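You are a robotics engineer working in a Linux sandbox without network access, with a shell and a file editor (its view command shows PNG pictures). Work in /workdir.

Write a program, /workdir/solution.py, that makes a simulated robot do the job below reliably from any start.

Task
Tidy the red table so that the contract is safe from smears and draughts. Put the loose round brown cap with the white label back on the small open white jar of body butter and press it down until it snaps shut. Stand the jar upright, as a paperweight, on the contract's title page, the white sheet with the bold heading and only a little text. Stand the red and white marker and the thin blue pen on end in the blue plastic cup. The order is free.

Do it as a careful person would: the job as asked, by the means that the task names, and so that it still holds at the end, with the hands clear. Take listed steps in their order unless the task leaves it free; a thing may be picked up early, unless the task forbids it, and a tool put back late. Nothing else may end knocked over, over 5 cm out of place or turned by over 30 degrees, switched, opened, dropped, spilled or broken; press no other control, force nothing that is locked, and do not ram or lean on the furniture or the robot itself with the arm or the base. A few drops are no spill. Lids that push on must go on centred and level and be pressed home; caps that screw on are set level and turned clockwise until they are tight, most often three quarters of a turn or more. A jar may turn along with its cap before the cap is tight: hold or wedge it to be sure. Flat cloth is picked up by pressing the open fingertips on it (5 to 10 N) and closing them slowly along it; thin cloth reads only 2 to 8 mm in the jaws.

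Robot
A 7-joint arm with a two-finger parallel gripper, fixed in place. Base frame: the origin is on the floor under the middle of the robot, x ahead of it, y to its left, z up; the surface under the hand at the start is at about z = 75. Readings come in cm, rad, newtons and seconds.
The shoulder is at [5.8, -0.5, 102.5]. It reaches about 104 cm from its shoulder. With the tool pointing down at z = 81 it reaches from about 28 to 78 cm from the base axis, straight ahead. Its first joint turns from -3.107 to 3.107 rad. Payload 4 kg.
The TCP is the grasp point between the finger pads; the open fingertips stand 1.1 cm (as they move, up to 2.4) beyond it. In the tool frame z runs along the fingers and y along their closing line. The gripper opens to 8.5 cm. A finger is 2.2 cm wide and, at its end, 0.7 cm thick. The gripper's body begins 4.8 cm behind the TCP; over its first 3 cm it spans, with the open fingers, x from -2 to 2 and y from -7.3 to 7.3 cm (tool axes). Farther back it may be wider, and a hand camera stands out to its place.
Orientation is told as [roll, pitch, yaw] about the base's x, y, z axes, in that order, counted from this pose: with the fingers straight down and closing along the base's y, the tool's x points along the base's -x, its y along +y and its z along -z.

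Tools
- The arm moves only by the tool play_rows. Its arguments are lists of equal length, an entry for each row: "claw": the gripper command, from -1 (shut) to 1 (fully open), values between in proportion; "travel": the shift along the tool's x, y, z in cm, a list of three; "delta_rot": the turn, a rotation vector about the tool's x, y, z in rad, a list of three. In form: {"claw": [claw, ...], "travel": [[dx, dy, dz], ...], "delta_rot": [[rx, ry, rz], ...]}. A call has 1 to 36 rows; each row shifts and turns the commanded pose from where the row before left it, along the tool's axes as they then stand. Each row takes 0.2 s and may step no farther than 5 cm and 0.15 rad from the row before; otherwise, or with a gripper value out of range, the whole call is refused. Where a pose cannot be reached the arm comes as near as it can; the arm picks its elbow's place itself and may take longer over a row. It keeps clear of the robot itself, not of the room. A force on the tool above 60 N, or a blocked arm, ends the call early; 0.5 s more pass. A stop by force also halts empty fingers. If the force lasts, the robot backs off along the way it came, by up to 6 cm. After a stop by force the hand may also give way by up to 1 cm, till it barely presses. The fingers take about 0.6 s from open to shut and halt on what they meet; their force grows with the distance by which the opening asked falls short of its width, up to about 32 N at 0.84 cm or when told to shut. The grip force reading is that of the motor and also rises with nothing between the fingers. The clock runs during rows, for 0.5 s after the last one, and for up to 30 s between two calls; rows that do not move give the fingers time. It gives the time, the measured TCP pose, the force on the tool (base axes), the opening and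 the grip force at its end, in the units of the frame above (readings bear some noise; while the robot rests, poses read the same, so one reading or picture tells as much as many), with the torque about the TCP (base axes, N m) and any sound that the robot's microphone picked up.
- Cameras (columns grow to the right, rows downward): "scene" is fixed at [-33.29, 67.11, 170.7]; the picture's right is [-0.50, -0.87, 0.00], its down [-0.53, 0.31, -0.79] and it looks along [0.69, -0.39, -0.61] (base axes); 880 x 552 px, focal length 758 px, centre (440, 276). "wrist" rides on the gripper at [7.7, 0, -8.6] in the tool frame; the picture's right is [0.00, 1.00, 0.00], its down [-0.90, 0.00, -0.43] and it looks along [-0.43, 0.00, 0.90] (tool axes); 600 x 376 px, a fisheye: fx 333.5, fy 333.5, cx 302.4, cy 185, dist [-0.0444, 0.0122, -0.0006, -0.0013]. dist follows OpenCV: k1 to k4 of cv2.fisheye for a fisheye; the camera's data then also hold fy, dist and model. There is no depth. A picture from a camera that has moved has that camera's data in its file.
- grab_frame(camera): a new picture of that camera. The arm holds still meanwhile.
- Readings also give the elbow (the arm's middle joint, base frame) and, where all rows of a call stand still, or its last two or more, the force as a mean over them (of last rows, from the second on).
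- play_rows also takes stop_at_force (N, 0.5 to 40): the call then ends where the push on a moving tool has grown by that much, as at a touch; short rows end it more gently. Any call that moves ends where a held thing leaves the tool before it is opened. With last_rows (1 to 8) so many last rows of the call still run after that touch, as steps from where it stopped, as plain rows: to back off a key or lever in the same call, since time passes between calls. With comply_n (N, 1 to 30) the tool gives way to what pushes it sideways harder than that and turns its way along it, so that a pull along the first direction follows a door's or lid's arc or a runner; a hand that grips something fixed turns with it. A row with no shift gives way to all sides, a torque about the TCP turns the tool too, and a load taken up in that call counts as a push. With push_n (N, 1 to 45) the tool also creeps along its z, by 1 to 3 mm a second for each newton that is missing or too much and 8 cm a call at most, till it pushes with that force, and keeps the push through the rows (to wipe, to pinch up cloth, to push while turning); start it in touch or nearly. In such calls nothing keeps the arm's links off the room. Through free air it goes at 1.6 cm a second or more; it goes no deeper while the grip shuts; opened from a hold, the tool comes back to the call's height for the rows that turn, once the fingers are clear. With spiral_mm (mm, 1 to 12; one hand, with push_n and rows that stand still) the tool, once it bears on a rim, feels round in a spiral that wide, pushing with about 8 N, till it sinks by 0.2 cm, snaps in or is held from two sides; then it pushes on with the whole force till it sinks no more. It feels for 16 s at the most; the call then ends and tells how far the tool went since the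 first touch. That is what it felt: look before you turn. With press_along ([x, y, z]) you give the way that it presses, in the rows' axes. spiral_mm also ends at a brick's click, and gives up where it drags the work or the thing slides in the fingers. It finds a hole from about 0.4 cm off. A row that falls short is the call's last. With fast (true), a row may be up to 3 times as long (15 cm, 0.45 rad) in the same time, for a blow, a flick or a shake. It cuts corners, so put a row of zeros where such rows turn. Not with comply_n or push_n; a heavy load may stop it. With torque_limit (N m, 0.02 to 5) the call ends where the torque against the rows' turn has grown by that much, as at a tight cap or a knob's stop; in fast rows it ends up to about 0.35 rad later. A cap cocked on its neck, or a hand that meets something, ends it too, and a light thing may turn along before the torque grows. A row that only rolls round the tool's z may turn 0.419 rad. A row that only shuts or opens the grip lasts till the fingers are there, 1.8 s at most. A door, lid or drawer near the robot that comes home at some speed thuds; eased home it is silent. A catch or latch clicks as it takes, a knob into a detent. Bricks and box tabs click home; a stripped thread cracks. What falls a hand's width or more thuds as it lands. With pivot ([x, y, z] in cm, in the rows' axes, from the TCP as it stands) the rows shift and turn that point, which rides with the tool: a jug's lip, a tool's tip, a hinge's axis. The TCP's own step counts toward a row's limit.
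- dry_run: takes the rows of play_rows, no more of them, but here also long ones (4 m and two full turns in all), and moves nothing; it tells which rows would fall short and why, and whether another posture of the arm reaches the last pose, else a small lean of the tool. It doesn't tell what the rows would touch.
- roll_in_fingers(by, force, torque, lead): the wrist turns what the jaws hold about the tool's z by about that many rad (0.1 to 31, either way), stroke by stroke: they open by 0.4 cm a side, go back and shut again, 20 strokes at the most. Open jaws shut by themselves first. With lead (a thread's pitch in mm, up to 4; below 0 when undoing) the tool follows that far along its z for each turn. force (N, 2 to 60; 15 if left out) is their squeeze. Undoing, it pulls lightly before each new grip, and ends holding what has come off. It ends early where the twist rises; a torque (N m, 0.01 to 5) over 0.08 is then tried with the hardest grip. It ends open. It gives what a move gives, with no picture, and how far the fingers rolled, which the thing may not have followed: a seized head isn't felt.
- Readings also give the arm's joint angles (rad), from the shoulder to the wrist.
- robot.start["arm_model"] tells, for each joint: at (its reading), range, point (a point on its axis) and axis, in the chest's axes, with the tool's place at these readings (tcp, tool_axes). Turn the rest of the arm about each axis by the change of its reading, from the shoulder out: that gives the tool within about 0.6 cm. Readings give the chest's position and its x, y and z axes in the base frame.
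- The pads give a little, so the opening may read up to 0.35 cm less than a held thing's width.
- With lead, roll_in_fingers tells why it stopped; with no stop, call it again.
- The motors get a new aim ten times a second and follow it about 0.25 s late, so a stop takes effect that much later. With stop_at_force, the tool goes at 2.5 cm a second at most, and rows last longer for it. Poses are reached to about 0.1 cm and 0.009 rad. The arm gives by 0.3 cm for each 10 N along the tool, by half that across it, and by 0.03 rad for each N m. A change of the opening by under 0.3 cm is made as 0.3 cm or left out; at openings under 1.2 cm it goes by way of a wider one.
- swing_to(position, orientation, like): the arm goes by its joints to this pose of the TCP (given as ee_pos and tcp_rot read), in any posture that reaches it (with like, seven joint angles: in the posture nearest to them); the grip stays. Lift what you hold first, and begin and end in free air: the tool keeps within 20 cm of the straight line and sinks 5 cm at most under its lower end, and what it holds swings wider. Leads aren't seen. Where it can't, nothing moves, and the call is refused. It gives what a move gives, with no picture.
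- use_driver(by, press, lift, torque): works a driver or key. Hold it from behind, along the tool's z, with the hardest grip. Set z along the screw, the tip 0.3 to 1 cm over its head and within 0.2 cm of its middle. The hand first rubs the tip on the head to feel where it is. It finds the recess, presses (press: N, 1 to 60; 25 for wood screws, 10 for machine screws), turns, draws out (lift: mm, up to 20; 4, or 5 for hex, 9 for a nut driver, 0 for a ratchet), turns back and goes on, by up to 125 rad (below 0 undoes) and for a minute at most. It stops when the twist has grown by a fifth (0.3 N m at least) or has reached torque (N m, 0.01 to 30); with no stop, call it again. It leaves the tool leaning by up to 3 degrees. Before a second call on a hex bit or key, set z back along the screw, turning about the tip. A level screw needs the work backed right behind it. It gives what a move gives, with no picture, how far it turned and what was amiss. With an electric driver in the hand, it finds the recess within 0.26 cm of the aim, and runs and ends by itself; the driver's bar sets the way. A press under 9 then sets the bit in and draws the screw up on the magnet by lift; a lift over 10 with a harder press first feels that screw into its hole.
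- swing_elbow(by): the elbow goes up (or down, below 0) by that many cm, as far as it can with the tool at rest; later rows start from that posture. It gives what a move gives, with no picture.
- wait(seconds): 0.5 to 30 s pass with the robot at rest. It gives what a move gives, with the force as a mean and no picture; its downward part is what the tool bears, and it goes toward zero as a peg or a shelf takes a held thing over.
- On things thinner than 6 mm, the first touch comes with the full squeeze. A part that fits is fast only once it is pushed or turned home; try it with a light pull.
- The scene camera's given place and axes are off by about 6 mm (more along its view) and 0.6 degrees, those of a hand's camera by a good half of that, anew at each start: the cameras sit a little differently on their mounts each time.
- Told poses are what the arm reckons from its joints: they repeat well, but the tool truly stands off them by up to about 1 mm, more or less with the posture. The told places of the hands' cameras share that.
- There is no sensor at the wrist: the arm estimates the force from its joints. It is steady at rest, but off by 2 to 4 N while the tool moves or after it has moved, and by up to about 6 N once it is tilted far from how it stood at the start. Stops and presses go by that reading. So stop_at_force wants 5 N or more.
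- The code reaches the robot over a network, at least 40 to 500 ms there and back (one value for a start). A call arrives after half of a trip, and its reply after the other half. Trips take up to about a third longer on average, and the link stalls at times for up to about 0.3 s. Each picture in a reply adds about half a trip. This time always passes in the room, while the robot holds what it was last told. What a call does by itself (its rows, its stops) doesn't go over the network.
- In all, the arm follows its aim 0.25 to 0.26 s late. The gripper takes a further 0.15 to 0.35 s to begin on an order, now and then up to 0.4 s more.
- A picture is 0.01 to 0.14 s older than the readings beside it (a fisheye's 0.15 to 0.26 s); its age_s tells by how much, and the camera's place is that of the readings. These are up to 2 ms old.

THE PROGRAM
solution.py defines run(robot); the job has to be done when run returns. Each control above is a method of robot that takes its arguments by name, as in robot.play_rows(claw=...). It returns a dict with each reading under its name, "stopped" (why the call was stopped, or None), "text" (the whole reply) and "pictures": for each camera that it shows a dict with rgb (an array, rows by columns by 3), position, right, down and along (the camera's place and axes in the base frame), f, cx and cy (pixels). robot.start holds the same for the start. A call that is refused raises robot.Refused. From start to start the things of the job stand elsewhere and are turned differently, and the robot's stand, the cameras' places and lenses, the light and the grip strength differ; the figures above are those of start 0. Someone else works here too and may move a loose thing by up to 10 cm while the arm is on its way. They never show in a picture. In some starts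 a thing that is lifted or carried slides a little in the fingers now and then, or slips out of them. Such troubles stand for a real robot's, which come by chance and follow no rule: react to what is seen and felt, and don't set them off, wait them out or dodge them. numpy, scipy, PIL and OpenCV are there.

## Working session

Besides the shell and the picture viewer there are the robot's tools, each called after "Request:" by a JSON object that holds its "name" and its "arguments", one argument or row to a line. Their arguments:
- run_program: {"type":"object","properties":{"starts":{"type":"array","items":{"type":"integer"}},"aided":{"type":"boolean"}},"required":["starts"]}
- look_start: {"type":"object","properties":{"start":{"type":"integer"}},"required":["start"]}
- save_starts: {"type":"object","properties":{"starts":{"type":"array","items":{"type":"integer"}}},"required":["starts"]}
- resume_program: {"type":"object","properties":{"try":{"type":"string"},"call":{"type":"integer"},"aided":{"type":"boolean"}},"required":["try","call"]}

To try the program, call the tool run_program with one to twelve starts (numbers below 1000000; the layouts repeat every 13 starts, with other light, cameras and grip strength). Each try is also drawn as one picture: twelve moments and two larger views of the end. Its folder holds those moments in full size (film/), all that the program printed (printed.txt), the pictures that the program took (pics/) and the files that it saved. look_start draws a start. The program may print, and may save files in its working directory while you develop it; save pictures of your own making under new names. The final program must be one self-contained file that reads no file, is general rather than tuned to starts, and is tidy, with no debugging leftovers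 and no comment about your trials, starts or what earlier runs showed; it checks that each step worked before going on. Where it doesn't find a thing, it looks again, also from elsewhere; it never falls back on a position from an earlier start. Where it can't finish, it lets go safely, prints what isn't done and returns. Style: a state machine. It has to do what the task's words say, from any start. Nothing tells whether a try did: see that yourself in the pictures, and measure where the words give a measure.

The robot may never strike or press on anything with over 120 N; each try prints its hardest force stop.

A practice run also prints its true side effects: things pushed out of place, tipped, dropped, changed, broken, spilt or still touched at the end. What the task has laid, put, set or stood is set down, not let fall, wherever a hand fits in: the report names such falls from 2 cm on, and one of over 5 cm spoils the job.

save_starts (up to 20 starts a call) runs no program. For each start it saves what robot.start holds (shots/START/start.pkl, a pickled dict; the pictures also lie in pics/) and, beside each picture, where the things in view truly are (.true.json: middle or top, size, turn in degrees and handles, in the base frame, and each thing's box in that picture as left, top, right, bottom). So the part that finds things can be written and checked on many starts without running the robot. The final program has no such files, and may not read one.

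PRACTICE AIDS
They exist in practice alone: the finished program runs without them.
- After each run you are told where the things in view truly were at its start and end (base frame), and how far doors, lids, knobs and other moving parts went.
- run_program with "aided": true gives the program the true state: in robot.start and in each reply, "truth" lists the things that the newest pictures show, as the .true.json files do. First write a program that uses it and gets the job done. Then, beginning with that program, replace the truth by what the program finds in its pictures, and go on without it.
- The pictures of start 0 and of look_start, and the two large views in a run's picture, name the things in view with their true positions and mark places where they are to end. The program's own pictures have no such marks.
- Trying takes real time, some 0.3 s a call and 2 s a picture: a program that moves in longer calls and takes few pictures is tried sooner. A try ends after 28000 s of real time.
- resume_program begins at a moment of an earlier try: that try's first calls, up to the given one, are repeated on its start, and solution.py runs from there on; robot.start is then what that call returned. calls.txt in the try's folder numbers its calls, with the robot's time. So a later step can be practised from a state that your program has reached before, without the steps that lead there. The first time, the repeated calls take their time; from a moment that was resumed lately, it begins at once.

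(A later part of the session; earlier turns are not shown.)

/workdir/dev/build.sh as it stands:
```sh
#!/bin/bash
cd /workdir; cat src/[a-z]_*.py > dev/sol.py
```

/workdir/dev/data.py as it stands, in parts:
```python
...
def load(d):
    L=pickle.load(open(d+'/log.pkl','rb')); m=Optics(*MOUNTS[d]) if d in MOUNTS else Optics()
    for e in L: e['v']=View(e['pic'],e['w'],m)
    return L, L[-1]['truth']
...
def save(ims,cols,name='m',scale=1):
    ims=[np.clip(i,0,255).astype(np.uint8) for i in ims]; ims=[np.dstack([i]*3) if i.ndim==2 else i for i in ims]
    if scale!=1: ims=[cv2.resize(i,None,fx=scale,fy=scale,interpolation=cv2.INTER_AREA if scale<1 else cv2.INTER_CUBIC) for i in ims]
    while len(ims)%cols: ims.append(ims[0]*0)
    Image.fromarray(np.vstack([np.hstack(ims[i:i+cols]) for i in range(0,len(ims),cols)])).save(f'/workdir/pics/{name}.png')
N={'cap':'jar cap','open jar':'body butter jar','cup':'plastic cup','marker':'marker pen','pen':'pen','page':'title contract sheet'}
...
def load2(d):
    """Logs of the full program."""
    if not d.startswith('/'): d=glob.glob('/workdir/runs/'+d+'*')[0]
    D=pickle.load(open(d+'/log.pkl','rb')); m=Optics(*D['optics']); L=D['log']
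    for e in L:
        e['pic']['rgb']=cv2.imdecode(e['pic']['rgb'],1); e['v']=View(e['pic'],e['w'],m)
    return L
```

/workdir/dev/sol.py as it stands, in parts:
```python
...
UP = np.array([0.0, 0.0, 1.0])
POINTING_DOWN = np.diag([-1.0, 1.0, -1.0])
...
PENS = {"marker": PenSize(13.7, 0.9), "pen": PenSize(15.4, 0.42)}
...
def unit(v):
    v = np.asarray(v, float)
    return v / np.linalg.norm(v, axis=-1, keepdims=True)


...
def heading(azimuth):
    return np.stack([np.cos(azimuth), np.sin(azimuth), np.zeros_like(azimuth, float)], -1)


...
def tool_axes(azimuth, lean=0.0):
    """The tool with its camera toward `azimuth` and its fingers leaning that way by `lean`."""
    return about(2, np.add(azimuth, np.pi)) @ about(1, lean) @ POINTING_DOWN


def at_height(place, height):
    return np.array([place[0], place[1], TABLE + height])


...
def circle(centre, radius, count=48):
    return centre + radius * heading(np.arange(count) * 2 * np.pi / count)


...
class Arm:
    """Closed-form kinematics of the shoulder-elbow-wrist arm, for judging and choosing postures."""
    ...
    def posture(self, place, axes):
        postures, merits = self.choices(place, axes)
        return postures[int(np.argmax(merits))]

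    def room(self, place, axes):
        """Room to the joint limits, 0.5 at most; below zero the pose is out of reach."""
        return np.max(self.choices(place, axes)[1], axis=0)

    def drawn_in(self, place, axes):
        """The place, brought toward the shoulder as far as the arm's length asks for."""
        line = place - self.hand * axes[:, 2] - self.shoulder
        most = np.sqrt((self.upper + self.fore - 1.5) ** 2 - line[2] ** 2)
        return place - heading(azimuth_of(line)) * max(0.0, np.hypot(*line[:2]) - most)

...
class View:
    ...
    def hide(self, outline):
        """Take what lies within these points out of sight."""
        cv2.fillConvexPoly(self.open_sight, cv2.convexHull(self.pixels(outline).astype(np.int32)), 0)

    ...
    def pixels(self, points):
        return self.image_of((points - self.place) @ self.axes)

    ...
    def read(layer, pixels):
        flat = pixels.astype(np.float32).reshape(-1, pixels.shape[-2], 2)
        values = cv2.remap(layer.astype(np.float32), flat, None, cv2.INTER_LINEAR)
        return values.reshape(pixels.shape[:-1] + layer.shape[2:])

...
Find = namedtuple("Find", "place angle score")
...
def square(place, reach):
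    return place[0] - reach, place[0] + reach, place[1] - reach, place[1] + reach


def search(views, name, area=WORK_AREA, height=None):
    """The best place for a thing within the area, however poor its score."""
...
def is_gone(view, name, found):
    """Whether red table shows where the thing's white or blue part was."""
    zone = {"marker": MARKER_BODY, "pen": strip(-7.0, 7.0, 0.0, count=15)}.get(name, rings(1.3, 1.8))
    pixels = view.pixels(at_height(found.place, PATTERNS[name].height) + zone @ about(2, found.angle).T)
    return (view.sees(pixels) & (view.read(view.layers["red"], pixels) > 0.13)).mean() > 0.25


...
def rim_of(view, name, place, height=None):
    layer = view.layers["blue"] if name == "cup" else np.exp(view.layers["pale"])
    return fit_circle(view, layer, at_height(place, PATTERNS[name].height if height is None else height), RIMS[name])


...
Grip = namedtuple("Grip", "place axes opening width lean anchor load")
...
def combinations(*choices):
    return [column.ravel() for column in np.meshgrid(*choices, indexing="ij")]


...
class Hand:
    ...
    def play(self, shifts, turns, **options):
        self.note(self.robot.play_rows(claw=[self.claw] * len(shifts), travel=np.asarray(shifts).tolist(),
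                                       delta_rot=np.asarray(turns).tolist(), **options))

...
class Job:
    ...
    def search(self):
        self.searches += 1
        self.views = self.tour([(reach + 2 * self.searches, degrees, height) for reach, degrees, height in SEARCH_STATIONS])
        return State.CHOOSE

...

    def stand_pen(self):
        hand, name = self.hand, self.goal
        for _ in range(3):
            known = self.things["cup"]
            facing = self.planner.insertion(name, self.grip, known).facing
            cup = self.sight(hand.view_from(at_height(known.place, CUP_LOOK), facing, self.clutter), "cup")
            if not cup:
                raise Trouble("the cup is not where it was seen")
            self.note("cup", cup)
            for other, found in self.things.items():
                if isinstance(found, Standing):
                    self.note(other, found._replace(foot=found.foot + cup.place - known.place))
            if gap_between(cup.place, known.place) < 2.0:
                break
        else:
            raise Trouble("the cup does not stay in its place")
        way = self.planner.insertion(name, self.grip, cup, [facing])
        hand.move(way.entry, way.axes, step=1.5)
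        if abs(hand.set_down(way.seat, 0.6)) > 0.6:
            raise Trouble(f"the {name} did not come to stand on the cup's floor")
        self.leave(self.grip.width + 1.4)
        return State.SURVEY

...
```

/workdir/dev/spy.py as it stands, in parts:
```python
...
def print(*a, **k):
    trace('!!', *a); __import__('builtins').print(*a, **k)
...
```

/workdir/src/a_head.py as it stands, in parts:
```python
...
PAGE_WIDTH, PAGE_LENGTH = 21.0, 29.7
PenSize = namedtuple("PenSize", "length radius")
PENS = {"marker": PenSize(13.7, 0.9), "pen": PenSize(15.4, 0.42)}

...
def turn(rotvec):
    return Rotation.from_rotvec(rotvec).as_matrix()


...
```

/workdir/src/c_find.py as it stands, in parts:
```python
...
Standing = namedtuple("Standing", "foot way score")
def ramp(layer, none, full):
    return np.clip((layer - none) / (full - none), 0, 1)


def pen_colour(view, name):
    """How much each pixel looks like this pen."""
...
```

```bash
cd /workdir; for s in 3 12; do echo == $s; cut -c1-175 runs/013_start$s/trace.txt | sed 's/page [^|]*| //; s/play_rows//; s/in row//; s/the force on the tool changed by as much as.*None/touch/' ; done
```

```text
== 3
stock 27 54.4 cup 1.13 [61.98  3.35] | open jar 1.01 [40.08 11.84] | cap 1.00 [47.05 -5.88] | marker 1.06 [61.45 -6.18] | pen 1.00 [ 53.58 -40.22] ->
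   take_cap 36 w 7.13 lean 0.00 anchor [ 0.08 -0.01  0.84] az -15 tilt 0.00
   call 43 96.2  [39.99, 11.85, 81.63] w 7.1 F [1.0, 0.3, -2.4]  7: the force on the tool changed by as much a None 
   set_down 0.38
   call 44 98.4  [39.99, 11.78, 81.1] w 7.1 F [-4.6, -1.6, 24.9]  snap 
stock 66 127.2 cup 1.13 [61.91  3.35] | shut jar 0.91 [40.01 11.84] | marker 1.07 [61.31 -6.18] | pen 1.00 [ 53.58 -40.08] -> TAKE_JAR jar
   take_jar 74 w 7.1 lean 0.35 anchor [ 0.12 -0.01 -0.38] az 105 tilt 0.00
   call 78 161.7  [60.85, 48.44, 80.0] w 7.1 F [0.4, 1.5, -1.2]  10: the force on the tool changed by as much  None 
   set_down -0.00
stock 100 193.2 cup 1.13 [61.91  3.35] | shut jar 1.21 [60.85 48.44] | marker 1.07 [61.38 -6.18] | pen 1.00 [ 53.51 -40.15] -> TAKE_PEN marker
   call 109 218.3  [65.48, -6.1, 77.49] w 3.76 F [-0.6, 0.2, 0.3]  9: the force on the tool changed by as much a None 
   set_down 0.05
   take_pen 113 w 2.01 lean 0.30 anchor [-10.04  -0.02   4.85] az -0 tilt 0.00
!! STAND_PEN: the cup is not where it was seen
   call 121 240.5  [65.54, -6.1, 77.64] w 1.88 F [-0.4, -0.2, -0.3]  8: the force on the tool changed by as much a None 
   set_down 0.07
stock 143 271.1 cup 1.13 [61.98  3.35] | shut jar 1.21 [60.85 48.35] | marker 1.08 [61.38 -5.81] | pen 1.00 [ 53.65 -40.15] -> TAKE_PEN marker
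   call 152 297.6  [56.98, -5.55, 77.5] w 3.76 F [0.9, -0.5, 1.3]  6: the force on the tool changed by as much a None 
   set_down 0.05
   call 155 301.6  [56.98, -5.63, 80.77] w 0.0 F [0.7, 1.4, 0.7]  4: the held thing left the tool; the commande None 
!! TAKE_PEN: the thing slipped out of the fingers
stock 176 335.1 cup 1.14 [61.98  3.35] | shut jar 1.20 [60.85 48.44] | marker 1.09 [61.31 -5.44] | pen 0.99 [ 53.58 -40.22] -> TAKE_PEN marker
   call 185 362.5  [56.78, -5.41, 77.52] w 3.76 F [-0.1, 0.2, 2.0]  7: the force on the tool changed by as much a None 
   set_down 0.07
   take_pen 189 w 1.68 lean 0.45 anchor [-9.39  0.03  6.45] az 180 tilt 0.00
   call 197 382.8  [63.89, 6.48, 87.07] w 1.68 F [2.3, 0.2, 1.2]  7: the force on the tool changed by as much a None 
   set_down 0.12
stock 219 415.7 cup 1.00 [62.12  3.51] | shut jar 1.20 [60.85 48.42] | marker 0.90 lean 10 | pen 1.00 [ 53.51 -40.15] -> TAKE_PEN pen
   call 227 441.8  [48.4, -39.38, 77.58] w 2.84 F [0.0, -0.9, 1.2]  8: the force on the tool changed by as much a None 
   set_down 0.07
   take_pen 231 w 0.73 lean 0.30 anchor [-11.59   0.01   5.96] az 171 tilt 0.00
   call 239 458.4  [60.48, 1.84, 93.57] w 0.73 F [1.6, 0.3, 0.4]  9: the force on the tool changed by as much a None 
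   call 241 467.9  [60.47, 1.46, 88.98] w 0.73 F [1.4, 0.9, 1.7]  5: the force on the tool changed by as much a None 
   set_down 0.21
stock 263 502.9 cup 0.97 [62.28  2.61] | shut jar 1.20 [60.78 48.42] | marker 0.88 lean 30 | pen 0.84 lean 32 -> FINISH pen
!! end 263 502.9 cpu 56
== 12
stock 28 54.1 cup 0.99 [58.15 26.38] | open jar 0.79 [31.84  2.84] | cap 0.85 [41.95 -1.15] | marker 0.98 [60.11  0.21] | pen 0.96 [ 35.51 -17.86] ->
   take_cap 36 w 7.21 lean 0.00 anchor [-0.01  0.03  0.77] az -0 tilt 0.00
   call 43 96.3  [32.01, 3.15, 81.58] w 7.21 F [-2.5, -1.3, 0.2]  6: the force on the tool changed by as much a None 
   set_down 0.40
   call 44 98.5  [32.06, 3.14, 81.06] w 7.21 F [-4.4, -1.4, 22.6]  snap 
stock 67 132.0 cup 1.01 [58.15 26.38] | shut jar 0.91 [31.98  2.98] | marker 1.00 [60.09  0.26] | pen 1.00 [ 35.51 -19.  ] -> TAKE_JAR jar
   take_jar 75 w 7.13 lean 0.35 anchor [ 0.09 -0.02 -0.32] az -120 tilt 0.00
   call 80 184.6  [55.73, 53.9, 80.09] w 7.13 F [-0.1, -0.4, 0.1]  10: the force on the tool changed by as much  None 
   set_down 0.02
stock 102 215.5 cup 1.01 [58.15 26.38] | shut jar 1.06 [55.54 53.75] | marker 1.02 [60.11  0.21] | pen 0.98 [ 35.58 -17.65] -> TAKE_PEN marker
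   call 110 239.5  [59.42, 4.68, 77.53] w 3.75 F [-0.1, -0.3, 1.4]  8: the force on the tool changed by as much a None 
   set_down 0.08
   take_pen 114 w 2.0 lean 0.45 anchor [-9.44 -0.01  6.46] az 99 tilt 0.00
!! STAND_PEN: the cup is not where it was seen
   call 120 258.3  [59.41, 4.64, 77.66] w 2.0 F [-1.1, 0.9, 1.1]  8: the force on the tool changed by as much a None 
   set_down 0.05
stock 142 291.0 cup 0.99 [58.15 26.45] | shut jar 1.03 [55.61 53.75] | marker 1.00 [60.04  0.12] | pen 0.98 [ 35.51 -17.79] -> TAKE_PEN marker
   call 150 314.8  [59.33, 4.44, 77.55] w 3.75 F [-0.5, -0.4, 1.9]  7: the force on the tool changed by as much a None 
   set_down 0.10
   take_pen 154 w 2.0 lean 0.45 anchor [-9.39  0.02  6.48] az 101 tilt 0.00
!! STAND_PEN: the cup is not where it was seen
   call 159 339.8  [59.51, 4.53, 79.52] w 0.0 F [-0.6, 1.0, 2.1]  5: the force on the tool changed by as much a None 
!! RECOVER: the thing slipped out of the fingers
stock 179 369.2 cup 0.99 [58.08 26.45] | shut jar 1.05 [55.52 53.82] | marker 1.01 [60.11  0.28] | pen 0.97 [ 35.51 -17.65] -> TAKE_PEN marker
   call 187 393.2  [58.99, 4.91, 77.52] w 3.81 F [0.6, 1.4, 2.5]  8: the force on the tool changed by as much a None 
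   set_down 0.11
   call 190 396.8  [58.96, 4.86, 80.49] w 0.0 F [1.0, 0.5, 1.2]  4: the held thing left the tool; the commande None 
!! TAKE_PEN: the thing slipped out of the fingers
stock 211 426.5 cup 1.00 [58.15 26.45] | shut jar 1.07 [55.59 53.75] | marker 0.99 [60.02  0.35] | pen 0.98 [ 35.51 -17.65] -> TAKE_PEN marker
   call 219 451.2  [59.22, 3.3, 77.53] w 3.81 F [0.2, -0.7, 1.3]  7: the force on the tool changed by as much a None 
   set_down 0.08
   take_pen 223 w 1.76 lean 0.45 anchor [-8.26 -0.05  5.89] az 105 tilt 0.00
!! STAND_PEN: the cup is not where it was seen
   call 229 470.9  [59.27, 3.41, 77.7] w 1.76 F [-1.3, 0.0, 2.0]  8: the force on the tool changed by as much a None 
   set_down 0.09
stock 251 502.6 cup 1.01 [58.08 26.45] | shut jar 1.04 [55.52 53.68] | marker 1.01 [60.02  0.42] | pen 0.98 [ 35.51 -17.65] -> TAKE_PEN marker
   call 259 528.3  [58.58, 5.38, 77.49] w 3.83 F [-0.3, 0.0, 1.1]  9: the force on the tool changed by as much a None 
   set_down 0.05
   take_pen 263 w 1.76 lean 0.30 anchor [-10.99  -0.07   5.17] az 106 tilt 0.00
   call 269 545.2  [56.48, 27.49, 87.94] w 1.76 F [0.6, -0.2, 1.9]  8: the force on the tool changed by as much a None 
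   set_down 0.03
stock 291 578.0 cup 0.86 [58.08 26.38] | shut jar 1.07 [55.52 53.75] | marker 0.77 lean 18 | pen 0.31 lean 9 -> FINISH marker
!! end 291 578.0 cpu 68
```

```bash
cd /workdir/dev; cat > t1.py <<'EOF'
from data import *
ims=[]
def lab(e,s):
    im=e['pic']['rgb'].copy(); cv2.putText(im,f"{s} {e['tag']} {e['n']} w{e['w']}",(5,25),0,0.8,(255,255,0),2); return im
for s in (1,2,3,12):
    L=load2(f'013_start{s}' if s!=1 else '/workdir/runs/013_start1')
    ims+=[lab(e,s) for e in L if e['tag'] in('stand_pen','entry')]
print(len(ims)); save(ims,4,scale=0.6)
EOF
python3 t1.py
```

```text
15
```

View /workdir/pics/m.png

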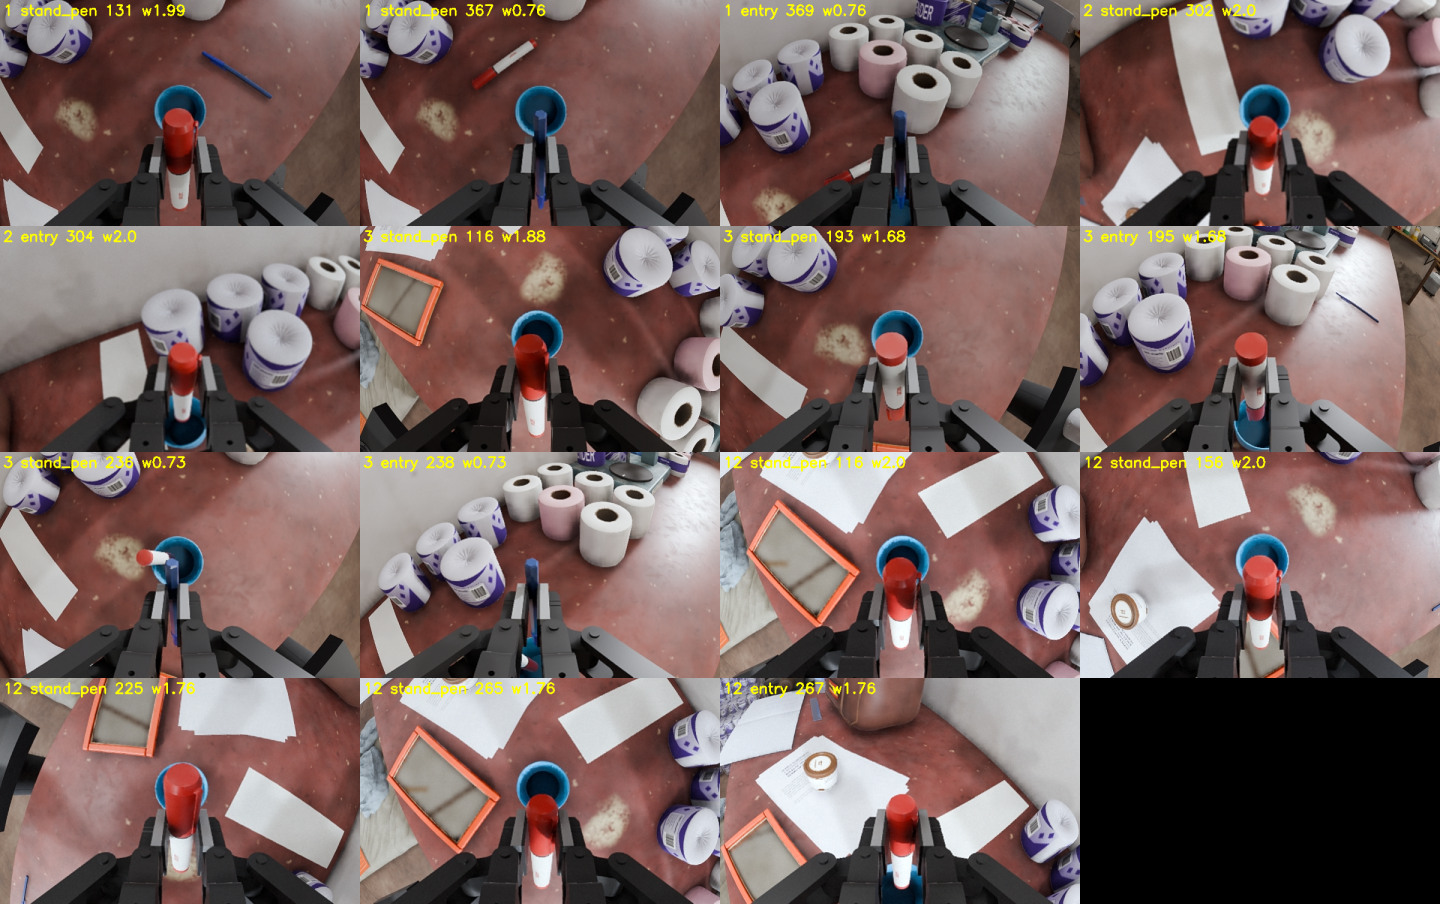

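```bash
cd /workdir/dev; cat >> data.py <<'EOF'
def lab(e,s=''):
    im=e['pic']['rgb'].copy(); cv2.putText(im,f"{s} {e['tag']} {e['n']} w{e['w']}",(5,25),0,0.8,(255,255,0),2); return im
def pose_of(e): return np.array(e['ee']), Rotation.from_euler('xyz',e['rot']).as_matrix()@POINTING_DOWN
def mid(t): return np.array(t.get('centre') or t.get('middle') or t.get('top'))
EOF
cat > t1.py <<'EOF'
from data import *
ims=[]
for s in (1,2,3,12):
    L=load2(f'/workdir/runs/013_start{s}')
    if s==1: print(L[5]['truth']['marker pen'])
    for e in L:
        if e['tag'] in('stand_pen','entry'):
            g=Grip(*e['grip']); p,R=pose_of(e); n=N[e['goal']]
            if n in e['fresh']:
                t=e['truth'][n]; c=(mid(t)-p)@R; way=unit(g.load[-1,:3]-g.load[0,:3])
                print(s,e['n'],e['tag'],e['goal'],e['w'],'true',c,'exp',g.anchor+way*PENS[e['goal']].length/2)
    if s in (1,2):
        T=[e for e in L if e['tag']=='take_pen' and e['w']<5]
        ims+=[lab(e,s) for e in T[:8 if s==1 else 12:2]]
save(ims,4,scale=0.6)
EOF
python3 t1.py
```

```text
{'name': 'marker pen', 'centre': [72.4, -2.0, 75.9], 'size': [13.5, 2.0, 1.8], 'yaw': 81.0, 'tilt': 0, 'foot_top_z': [75.0, 76.8]}
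1 131 stand_pen marker 1.99 true [-3.3   0.05  2.89] exp [-3.49  0.01  2.87]
1 367 stand_pen pen 0.76 true [-4.39  0.12  3.68] exp [-4.22  0.05  3.72]
1 369 entry pen 0.76 true [-4.29  0.18  3.75] exp [-4.22  0.05  3.72]
2 302 stand_pen marker 2.0 true [-3.94  0.05  3.97] exp [-4.11  0.05  3.91]
2 304 entry marker 2.0 true [-3.97 -0.01  3.94] exp [-4.11  0.05  3.91]
3 116 stand_pen marker 1.88 true [-3.64  0.1   2.69] exp [-3.5  -0.02  2.83]
3 193 stand_pen marker 1.68 true [-3.24 -0.14  3.52] exp [-3.22  0.03  3.47]
3 195 entry marker 1.68 true [-3.28 -0.05  3.58] exp [-3.22  0.03  3.47]
3 236 stand_pen pen 0.73 true [-3.98  0.1   4.48] exp [-4.23  0.01  3.68]
3 238 entry pen 0.73 true [-3.99  0.09  4.49] exp [-4.23  0.01  3.68]
12 116 stand_pen marker 2.0 true [-3.13 -0.01  3.52] exp [-3.28 -0.01  3.48]
12 156 stand_pen marker 2.0 true [-3.04 -0.04  3.45] exp [-3.23  0.02  3.5 ]
12 225 stand_pen marker 1.76 true [-1.91  0.01  2.81] exp [-2.09 -0.05  2.91]
12 265 stand_pen marker 1.76 true [-4.33  0.02  3.31] exp [-4.44 -0.07  3.14]
12 267 entry marker 1.76 true [-4.4   0.05  3.35] exp [-4.44 -0.07  3.14]
```

View /workdir/pics/m.png

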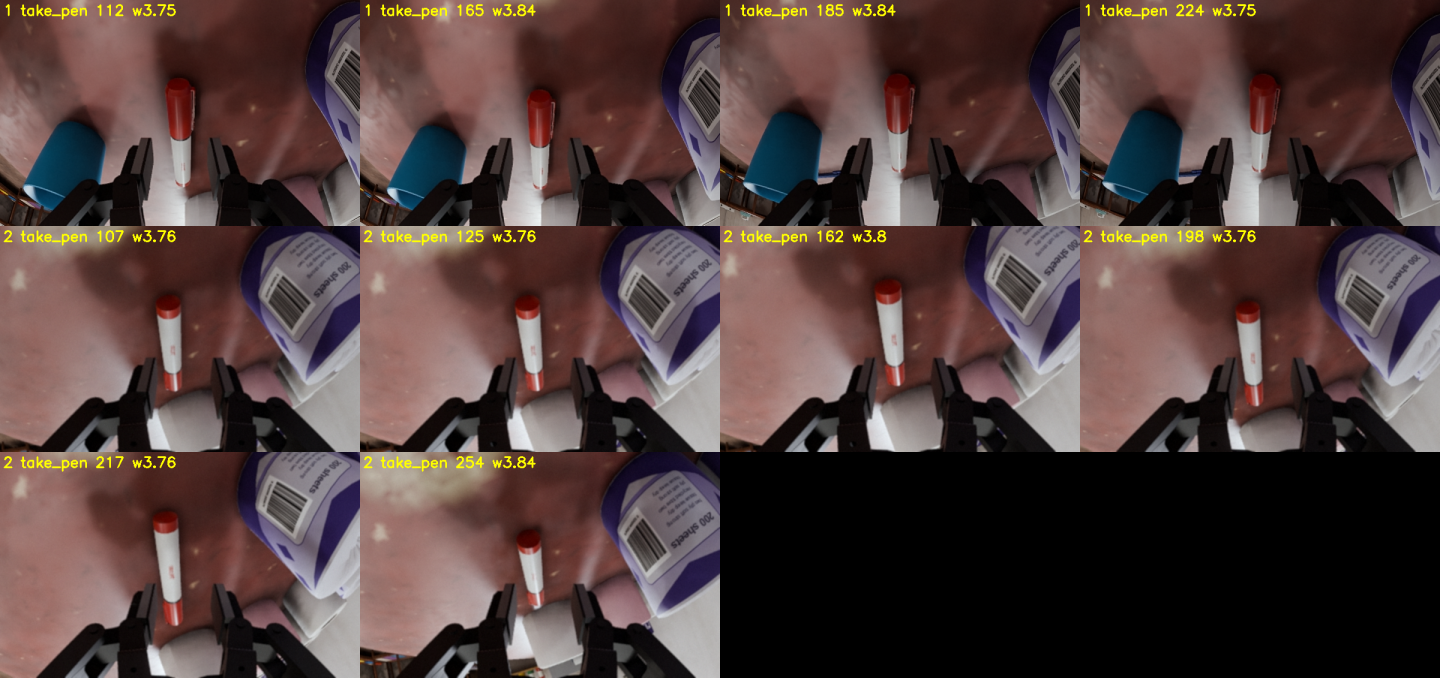

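```bash
cd /workdir; sed -n '150,162p;186,192p' runs/013_start12/calls.txt | cut -c1-260; echo; sed -n '150,157p' runs/013_start3/calls.txt | cut -c1-260; echo;  sed -n '258,267p' runs/013_start2/calls.txt | cut -c1-260; echo; sed -n '44,52p' runs/013_start1/calls.txt | cut -c1-260
```

```text
150 314.8 s play_rows
151 315.6 s play_rows
152 317.2 s play_rows
153 318.6 s play_rows
154 319.6 s play_rows
155 327.3 s swing_to
156 327.4 s grab_frame
157 335.2 s swing_to
158 338.2 s play_rows
159 339.8 s play_rows
160 341.0 s play_rows
161 343.0 s play_rows
162 344.8 s play_rows
186 391.0 s play_rows
187 393.2 s play_rows
188 394.0 s play_rows
189 395.6 s play_rows
190 396.8 s play_rows
191 398.4 s play_rows
192 399.8 s play_rows

150 293.6 s grab_frame
151 295.7 s play_rows
152 297.6 s play_rows
153 298.4 s play_rows
154 300.2 s play_rows
155 301.6 s play_rows
156 303.2 s play_rows
157 304.9 s play_rows

258 455.9 s play_rows
259 457.3 s play_rows
260 458.2 s play_rows
261 459.3 s play_rows
262 460.3 s play_rows
263 461.6 s play_rows
264 464.4 s play_rows
265 466.0 s play_rows
266 467.6 s play_rows
267 469.6 s play_rows

44 95.8 s play_rows
45 98.7 s play_rows
46 101.0 s play_rows
47 101.8 s play_rows
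48 104.2 s play_rows
49 105.8 s play_rows
50 107.7 s play_rows
51 108.9 s play_rows
52 110.1 s play_rows
```

```bash
cd /workdir/dev; cat > t1.py <<'EOF'
from data import *
for s in (1,2):
    L=load2(f'/workdir/runs/013_start{s}')
    for e in [e for e in L if e['tag']=='take_pen' and e['goal']=='marker'][:6]:
        t=e['truth']['marker pen']; c=mid(t); f=search([e['v']],'marker',square(c,12)); w=heading(f.angle)
        print(s,e['w'],'score %.2f'%f.score,'along %.2f across %.2f'%((f.place-c)@w,np.cross(w,f.place-c)[2]),'ang %.1f'%(np.degrees(f.angle)-t['yaw']), is_gone(e['v'],'marker',Find(c,np.radians(t['yaw']),1)))
for d in ['/workdir/runs/012_start0']+[f'/workdir/runs/013_start{s}' for s in (1,2,3,12)]:
    L=load2(d); print(d, pickle.load(open(d+'/log.pkl','rb'))['optics'][0]*[1,1,1,57,57,57])
    for e in L:
        if e['tag']=='fit_cap':
            g=Grip(*e['grip']); p,R=pose_of(e); top=p+R@g.anchor; v=e['v']; tc=mid(e['truth']['jar cap']); tj=mid(e['truth']['body butter jar'])
            a=rim_of(v,'cap',tc,top[2]-75); v.hide(circle(a.centre,3.8)); b=rim_of(v,'open jar',tj)
            print('  cap err',a.centre-tc-[0,0,.46],'r%.3f oval%.3f sh%.2f'%a[1:],'| jar err',(b.centre-tj)[:2],'r%.3f oval%.3f sh%.2f'%b[1:],'rel',(b.centre-tj-a.centre+tc)[:2])
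EOF
python3 t1.py
```

```text
1 8.51 score 1.18 along -0.12 across 0.16 ang -1.5 False
1 3.75 score 0.81 along -0.53 across 4.98 ang -60.0 False
1 8.51 score 1.17 along -0.11 across 0.17 ang 1.5 False
1 3.75 score 0.85 along -0.05 across 4.56 ang -49.5 False
1 8.51 score 1.18 along 0.04 across 0.05 ang 0.0 False
1 3.84 score 0.82 along 0.41 across 5.26 ang -51.0 False
2 8.52 score 1.14 along -0.12 across -0.04 ang 360.0 False
2 3.76 score 0.96 along 2.98 across 0.36 ang 175.5 False
2 8.52 score 1.14 along -0.10 across -0.11 ang 358.5 False
2 3.84 score 0.96 along 2.96 across 0.35 ang 175.5 False
2 8.52 score 1.14 along -0.10 across -0.11 ang 358.5 False
2 3.76 score 0.97 along 2.89 across 0.33 ang 175.5 False
/workdir/runs/012_start0 [ 0.19 -0.25 -0.63 -0.35 -0.01 -0.25]
  cap err [0.11 0.12 0.02] r2.200 oval0.007 sh1.00 | jar err [0.01 0.04] r3.205 oval0.002 sh1.00 rel [-0.1  -0.08]
/workdir/runs/013_start1 [ 0.05 -0.28 -0.28 -0.03  0.32  0.09]
  cap err [-0.05  0.02  0.03] r2.206 oval0.009 sh1.00 | jar err [-0.08 -0.12] r3.186 oval0.001 sh0.93 rel [-0.03 -0.13]
/workdir/runs/013_start2 [-0.26  0.12 -0.55 -0.17  0.31 -0.41]
  cap err [-0.01  0.03  0.14] r2.195 oval0.004 sh1.00 | jar err [-0.22  0.03] r3.189 oval0.002 sh0.88 rel [-0.21 -0.  ]
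/workdir/runs/013_start3 [ 0.52  0.1  -0.2   0.23  0.32 -0.05]
  cap err [ 0.11  0.09 -0.03] r2.207 oval0.007 sh0.94 | jar err [0.09 0.01] r3.202 oval0.001 sh0.83 rel [-0.02 -0.08]
/workdir/runs/013_start12 [ 0.09  0.24  0.38  0.3  -0.12 -0.06]
  cap err [-0.1  -0.1   0.03] r2.196 oval0.007 sh0.93 | jar err [-0.16 -0.05] r3.192 oval0.004 sh0.82 rel [-0.07  0.05]
```

```bash
cd /workdir/dev; cat > t1.py <<'EOF'
from data import *
# profile of marker and pen from straight-down views
ims=[]
for s,name in ((1,'marker'),(2,'marker'),(3,'marker'),(12,'marker'),(1,'pen'),(3,'pen')):
    L=load2(f'/workdir/runs/013_start{s}')
    e=[e for e in L if e['tag']=='take_pen' and e['goal']==name and e['w']>8][0]; t=e['truth'][N[name]]; v=e['v']
    f=search([v],name,square(mid(t),3)); w=heading(f.angle); n=np.cross(UP,w)
    a,b=np.meshgrid(np.arange(-8.5,8.5,.02),np.arange(-1.5,1.5,.02))
    ims.append(v.read(v.rgb,v.pixels(at_height(mid(t),PENS[name].radius)+a[...,None]*w+b[...,None]*n))*1.3)
    for k in range(-8,9): ims[-1][:10,int((k+8.5)*50)]=(255,255,0)
    print(t['size'], (f.place-mid(t))@w)
L=load2('/workdir/runs/013_start12'); t=L[5]['truth']['pen']; print(t)
for e in L[:8]:
    v=e['v']; px=v.pixels(mid(t)[None,None])[0,0]
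    if 60<px[0]<540 and 40<px[1]<330 and len(ims)<10:
        w=heading(np.radians(t['yaw'])); n=np.cross(UP,w); ims.append(v.read(v.rgb,v.pixels(mid(t)+a[...,None]*w+b[...,None]*n)))
save(ims,2,scale=0.8)
EOF
python3 t1.py
```

```text
[13.5, 2.0, 1.8] -0.12129533626934097
[13.5, 2.0, 1.8] -0.1153939115706153
[13.5, 2.0, 1.8] -0.01999999999999602
[13.5, 2.0, 1.8] -0.16057611015269996
[15.5, 1.2, 1.0] -0.023986422382578032
[15.5, 1.2, 1.0] -0.036378844323008794
{'name': 'pen', 'centre': [35.7, -19.3, 75.4], 'size': [15.5, 1.2, 1.0], 'yaw': -90.0, 'tilt': 23, 'foot_top_z': [74.7, 76.1]}
```

View /workdir/pics/m.png

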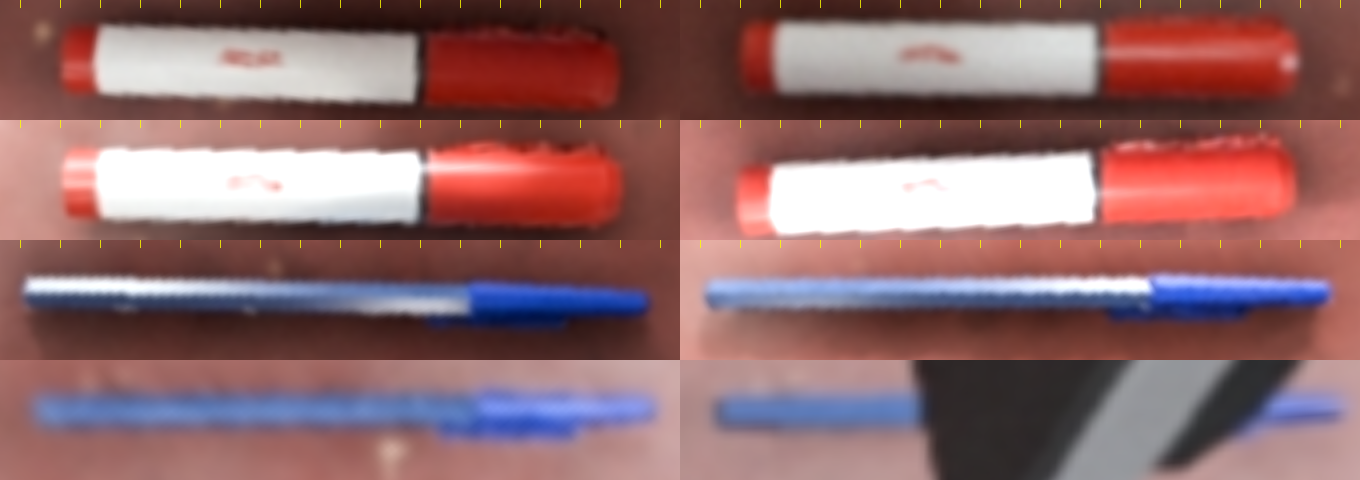

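```bash
cd /workdir; cat > dev/ed.py <<'EOF'
def sub(f,a,b):
    f='/workdir/src/'+f if not f.startswith('/') else f
    s=open(f).read(); assert s.count(a)==1,(f,s.count(a),a); open(f,'w').write(s.replace(a,b))
EOF
cd dev; python3 - <<'EOF'
from ed import sub
sub('a_head.py','''PenSize = namedtuple("PenSize", "length radius")
PENS = {"marker": PenSize(13.7, 0.9), "pen": PenSize(15.4, 0.42)}''','''PenSize = namedtuple("PenSize", "length radius band")   # band: its white or blue part, from the plain end
PENS = {"marker": PenSize(13.6, 0.9, (0.85, 8.8)), "pen": PenSize(15.5, 0.42, (0.0, 15.5))}''')
s=open('../src/c_find.py').read()
s+='''

def held_pen(view, name, foot, way, pivot, band):
    """Where a held pen truly is, by the ends of its band: it may have turned about the pads or slid.

    The pen is given and returned as its foot and the way from there to its top; `pivot` is a point
    and the direction of the fingers' closing line.
    """
    radius = PENS[name].radius
    colour = ramp(view.layers["blue"], -0.1, 0.2) if name == "pen" else ramp(view.layers["red"], 0.35, 0.08)
    rise = ndimage.gaussian_filter(colour, 2.0, order=(1, 0)) * 2.0 * np.sqrt(2 * np.pi)
    swing, slide = combinations(np.linspace(-0.5, 0.5, 201), np.linspace(-2.0, 2.0, 81))
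    held_at = (pivot[0] - foot) @ way
    ways = turn(np.outer(swing, pivot[1])) @ way
    feet = foot + way * held_at - ways * (held_at + slide)[:, None]
    near = np.cross(pivot[1], ways) * np.sign(np.cross(pivot[1], way) @ (view.place - foot))
    low = feet + ways * band[0] + near * (0.6 if name == "pen" else 0.95) * radius
    high = feet + ways * band[1] + near * (-0.85 if name == "pen" else 0.95) * radius
    low_edge, high_edge = -view.read(rise, view.pixels(low)), view.read(rise, view.pixels(high))
    score = np.sqrt(low_edge.clip(0) * high_edge.clip(0)) - 0.4 * np.abs(swing) - 0.08 * np.abs(slide)
    best = np.argmax(score)
    return Standing(feet[best], ways[best], float(score[best]))
'''
open('../src/c_find.py','w').write(s)
EOF
cat > t1.py <<'EOF'
from data import *
ims=[]
for d in ['/workdir/runs/012_start0']+[f'/workdir/runs/013_start{s}' for s in (1,2,3,12)]:
    L=load2(d)
    for e in L:
        if e['tag'] in('stand_pen','entry'):
            g=Grip(*e['grip']); p,R=pose_of(e); name=e['goal']; n=N[name]; S=PENS[name]
            t=e['truth'][n]; way=unit(g.load[-1,:3]-g.load[0,:3])
            band=S.band if e['w']>1.72 or name=='pen' else (S.length-S.band[1],S.length-S.band[0])
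            h=held_pen(e['v'],name,p+R@g.anchor,R@way,(p+R@[-0.3,0,2.0],R[:,1]),band)
            print(d[-3:],e['n'],e['tag'],name,'score %.2f'%h.score,'mid err',(h.foot+h.way*S.length/2-mid(t))@R,'foot shift',(h.foot-p)@R-g.anchor,'swing %.2f'%np.arcsin(np.cross(way,h.way@R)[1]), t['tilt'], 'tilt est %.0f'%np.degrees(np.arcsin(h.way[2])))
EOF
python3 t1.py
```

```text
rt0 334 stand_pen pen score 0.76 mid err [ 1.2  -0.18 -0.59] foot shift [ 1.23  0.   -0.77] swing -0.04 46 tilt est 41
rt1 131 stand_pen marker score 0.94 mid err [-0.22 -0.04  0.05] foot shift [ 0.06 -0.    0.19] swing 0.02 43 tilt est 43
rt1 367 stand_pen pen score 0.80 mid err [ 1.32 -0.07 -0.48] foot shift [ 0.99 -0.   -0.92] swing -0.06 45 tilt est 39
rt1 369 entry pen score 0.00 mid err [ 0.12 -0.13 -0.04] foot shift [-0. -0.  0.] swing 0.00 82 tilt est 81
rt2 302 stand_pen marker score 0.90 mid err [-0.32 -0.    0.06] foot shift [-0.09 -0.    0.17] swing 0.01 51 tilt est 52
rt2 304 entry marker score 0.82 mid err [-0.26  0.05  0.07] foot shift [-0.04  0.    0.14] swing 0.01 90 tilt est 80
rt3 116 stand_pen marker score 0.90 mid err [-0.13 -0.12  0.28] foot shift [-0.19 -0.    0.22] swing 0.01 47 tilt est 43
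rt3 193 stand_pen marker score 0.92 mid err [ 0.16  0.17 -0.  ] foot shift [ 0.29 -0.    0.25] swing 0.04 61 tilt est 53
rt3 195 entry marker score 0.89 mid err [0.   0.08 0.01] foot shift [0.07 0.   0.25] swing 0.03 86 tilt est 81
rt3 236 stand_pen pen score 0.71 mid err [ 1.43 -0.09 -1.  ] foot shift [1.94 0.   0.64] swing 0.11 54 tilt est 49
rt3 238 entry pen score 0.74 mid err [-0.61 -0.08 -0.81] foot shift [-0.47 -0.   -0.18] swing -0.02 94 tilt est 80
t12 116 stand_pen marker score 0.84 mid err [-0.31  0.    0.08] foot shift [-0.09 -0.    0.16] swing 0.01 51 tilt est 52
t12 156 stand_pen marker score 0.82 mid err [-0.3   0.06  0.17] foot shift [-0.02 -0.    0.18] swing 0.02 51 tilt est 52
t12 225 stand_pen marker score 0.82 mid err [ 0.06 -0.05  0.01] foot shift [ 0.33 -0.   -0.02] swing 0.02 59 tilt est 52
t12 265 stand_pen marker score 0.83 mid err [-0.09 -0.09  0.06] foot shift [ 0.18 -0.    0.53] swing 0.05 55 tilt est 45
t12 267 entry marker score 0.87 mid err [-0.07 -0.13  0.03] foot shift [ 0.13 -0.    0.55] swing 0.05 91 tilt est 82
```

```bash
cd /workdir/dev; python3 - <<'EOF'
from ed import sub
sub('c_find.py','''colour = ramp(view.layers["blue"], -0.1, 0.2) if name == "pen"''','''colour = pen_colour(view, name) if name == "pen"''')
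EOF
cat >> t1.py <<'EOF'
            if name=='pen':
                v=e['v']; im=np.clip(v.rgb*1.5,0,255).copy()
                for q,c in ((h.foot,(255,255,0)),(h.foot+h.way*15.5,(255,255,0)),(p+R@g.anchor,(0,255,0)),(p+R@(g.anchor+15.5*way),(0,255,0))):
                    x,y=v.pixels(q).astype(int); cv2.line(im,(x+25,y),(x+45,y),c,1) if c[0] else cv2.line(im,(x-25,y),(x-45,y),c,1)
                ims+=[im[100:,240:365],np.dstack([pen_colour(v,'pen')[100:,240:365]*255]*3)]
save(ims,10,scale=1.2)
EOF
python3 t1.py | grep -v marker
```

```text
rt0 334 stand_pen pen score 0.85 mid err [ 0.1  -0.18 -0.1 ] foot shift [0.23 0.   0.05] swing 0.01 46 tilt est 43
rt1 367 stand_pen pen score 0.75 mid err [-0.17 -0.07  0.13] foot shift [-0.4  -0.    0.06] swing -0.01 45 tilt est 42
rt1 369 entry pen score 0.63 mid err [ 0.28 -0.13  0.39] foot shift [ 0.46 -0.    1.23] swing 0.11 82 tilt est 83
rt3 236 stand_pen pen score 0.56 mid err [ 0.56 -0.09 -0.5 ] foot shift [ 1.17 -0.    1.35] swing 0.14 54 tilt est 51
rt3 238 entry pen score 0.77 mid err [ 0.14 -0.08 -0.26] foot shift [ 0.77 -0.    1.68] swing 0.15 94 tilt est 83
```

View /workdir/pics/m.png

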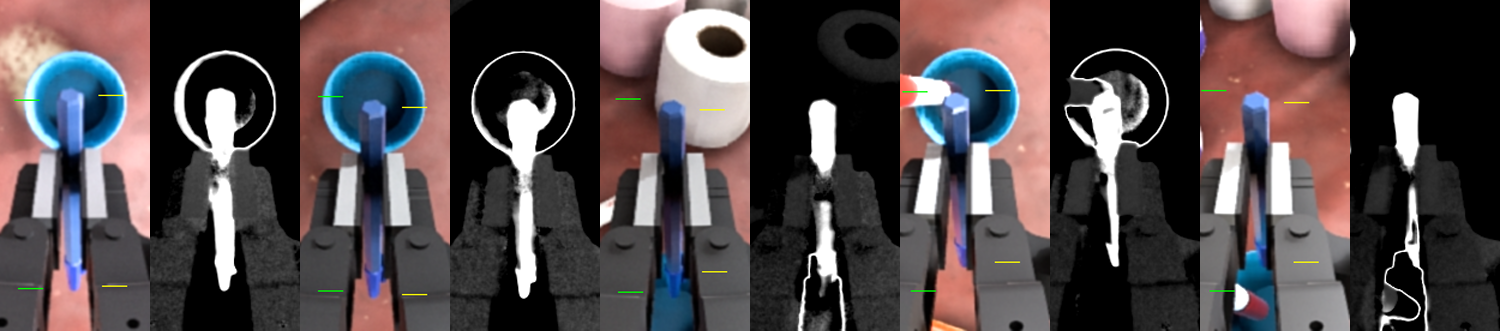

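```bash
cd /workdir/dev; python3 - <<'EOF'
from data import *
st=pickle.load(open('/workdir/shots/1/start.pkl','rb')); A=Arm(st); print(A.upper,A.fore,A.hand,A.shoulder,A.limits)
R=tool_axes(np.radians(45-180+180),0)
for z in (86.4,90,94.4):
    p=np.array([70.05,19.69,z]); print(A.drawn_in(p,R),np.linalg.norm(p-A.hand*R[:,2]-A.shoulder),A.room(p,R),A.posture(p,R))
EOF
grep -n "call 5[0-2]\|SHORT" ../runs/013_start*/trace.txt | head
```

```text
42.082497549456356 31.445231753001913 30.950000000000003 [  6.     0.01 102.47] [[-3.05  3.05]
 [-2.2   2.2 ]
 [-3.05  3.05]
 [ 0.03  2.53]
 [-3.05  3.05]
 [-2.04  2.04]
 [-3.05  3.05]]
[70.05 19.69 86.4 ] 68.6375939263608 0.5 [ 0.3   1.04  0.    0.74 -0.    1.36  0.49]
[70.05 19.69 90.  ] 69.50694425739056 0.4650981306334643 [ 0.3   1.02 -0.    0.67  0.    1.45  0.49]
[70.05 19.69 94.4 ] 70.80394974858393 0.3029724442342925 [ 0.3   1.01  0.    0.55 -0.    1.58  0.49]
```

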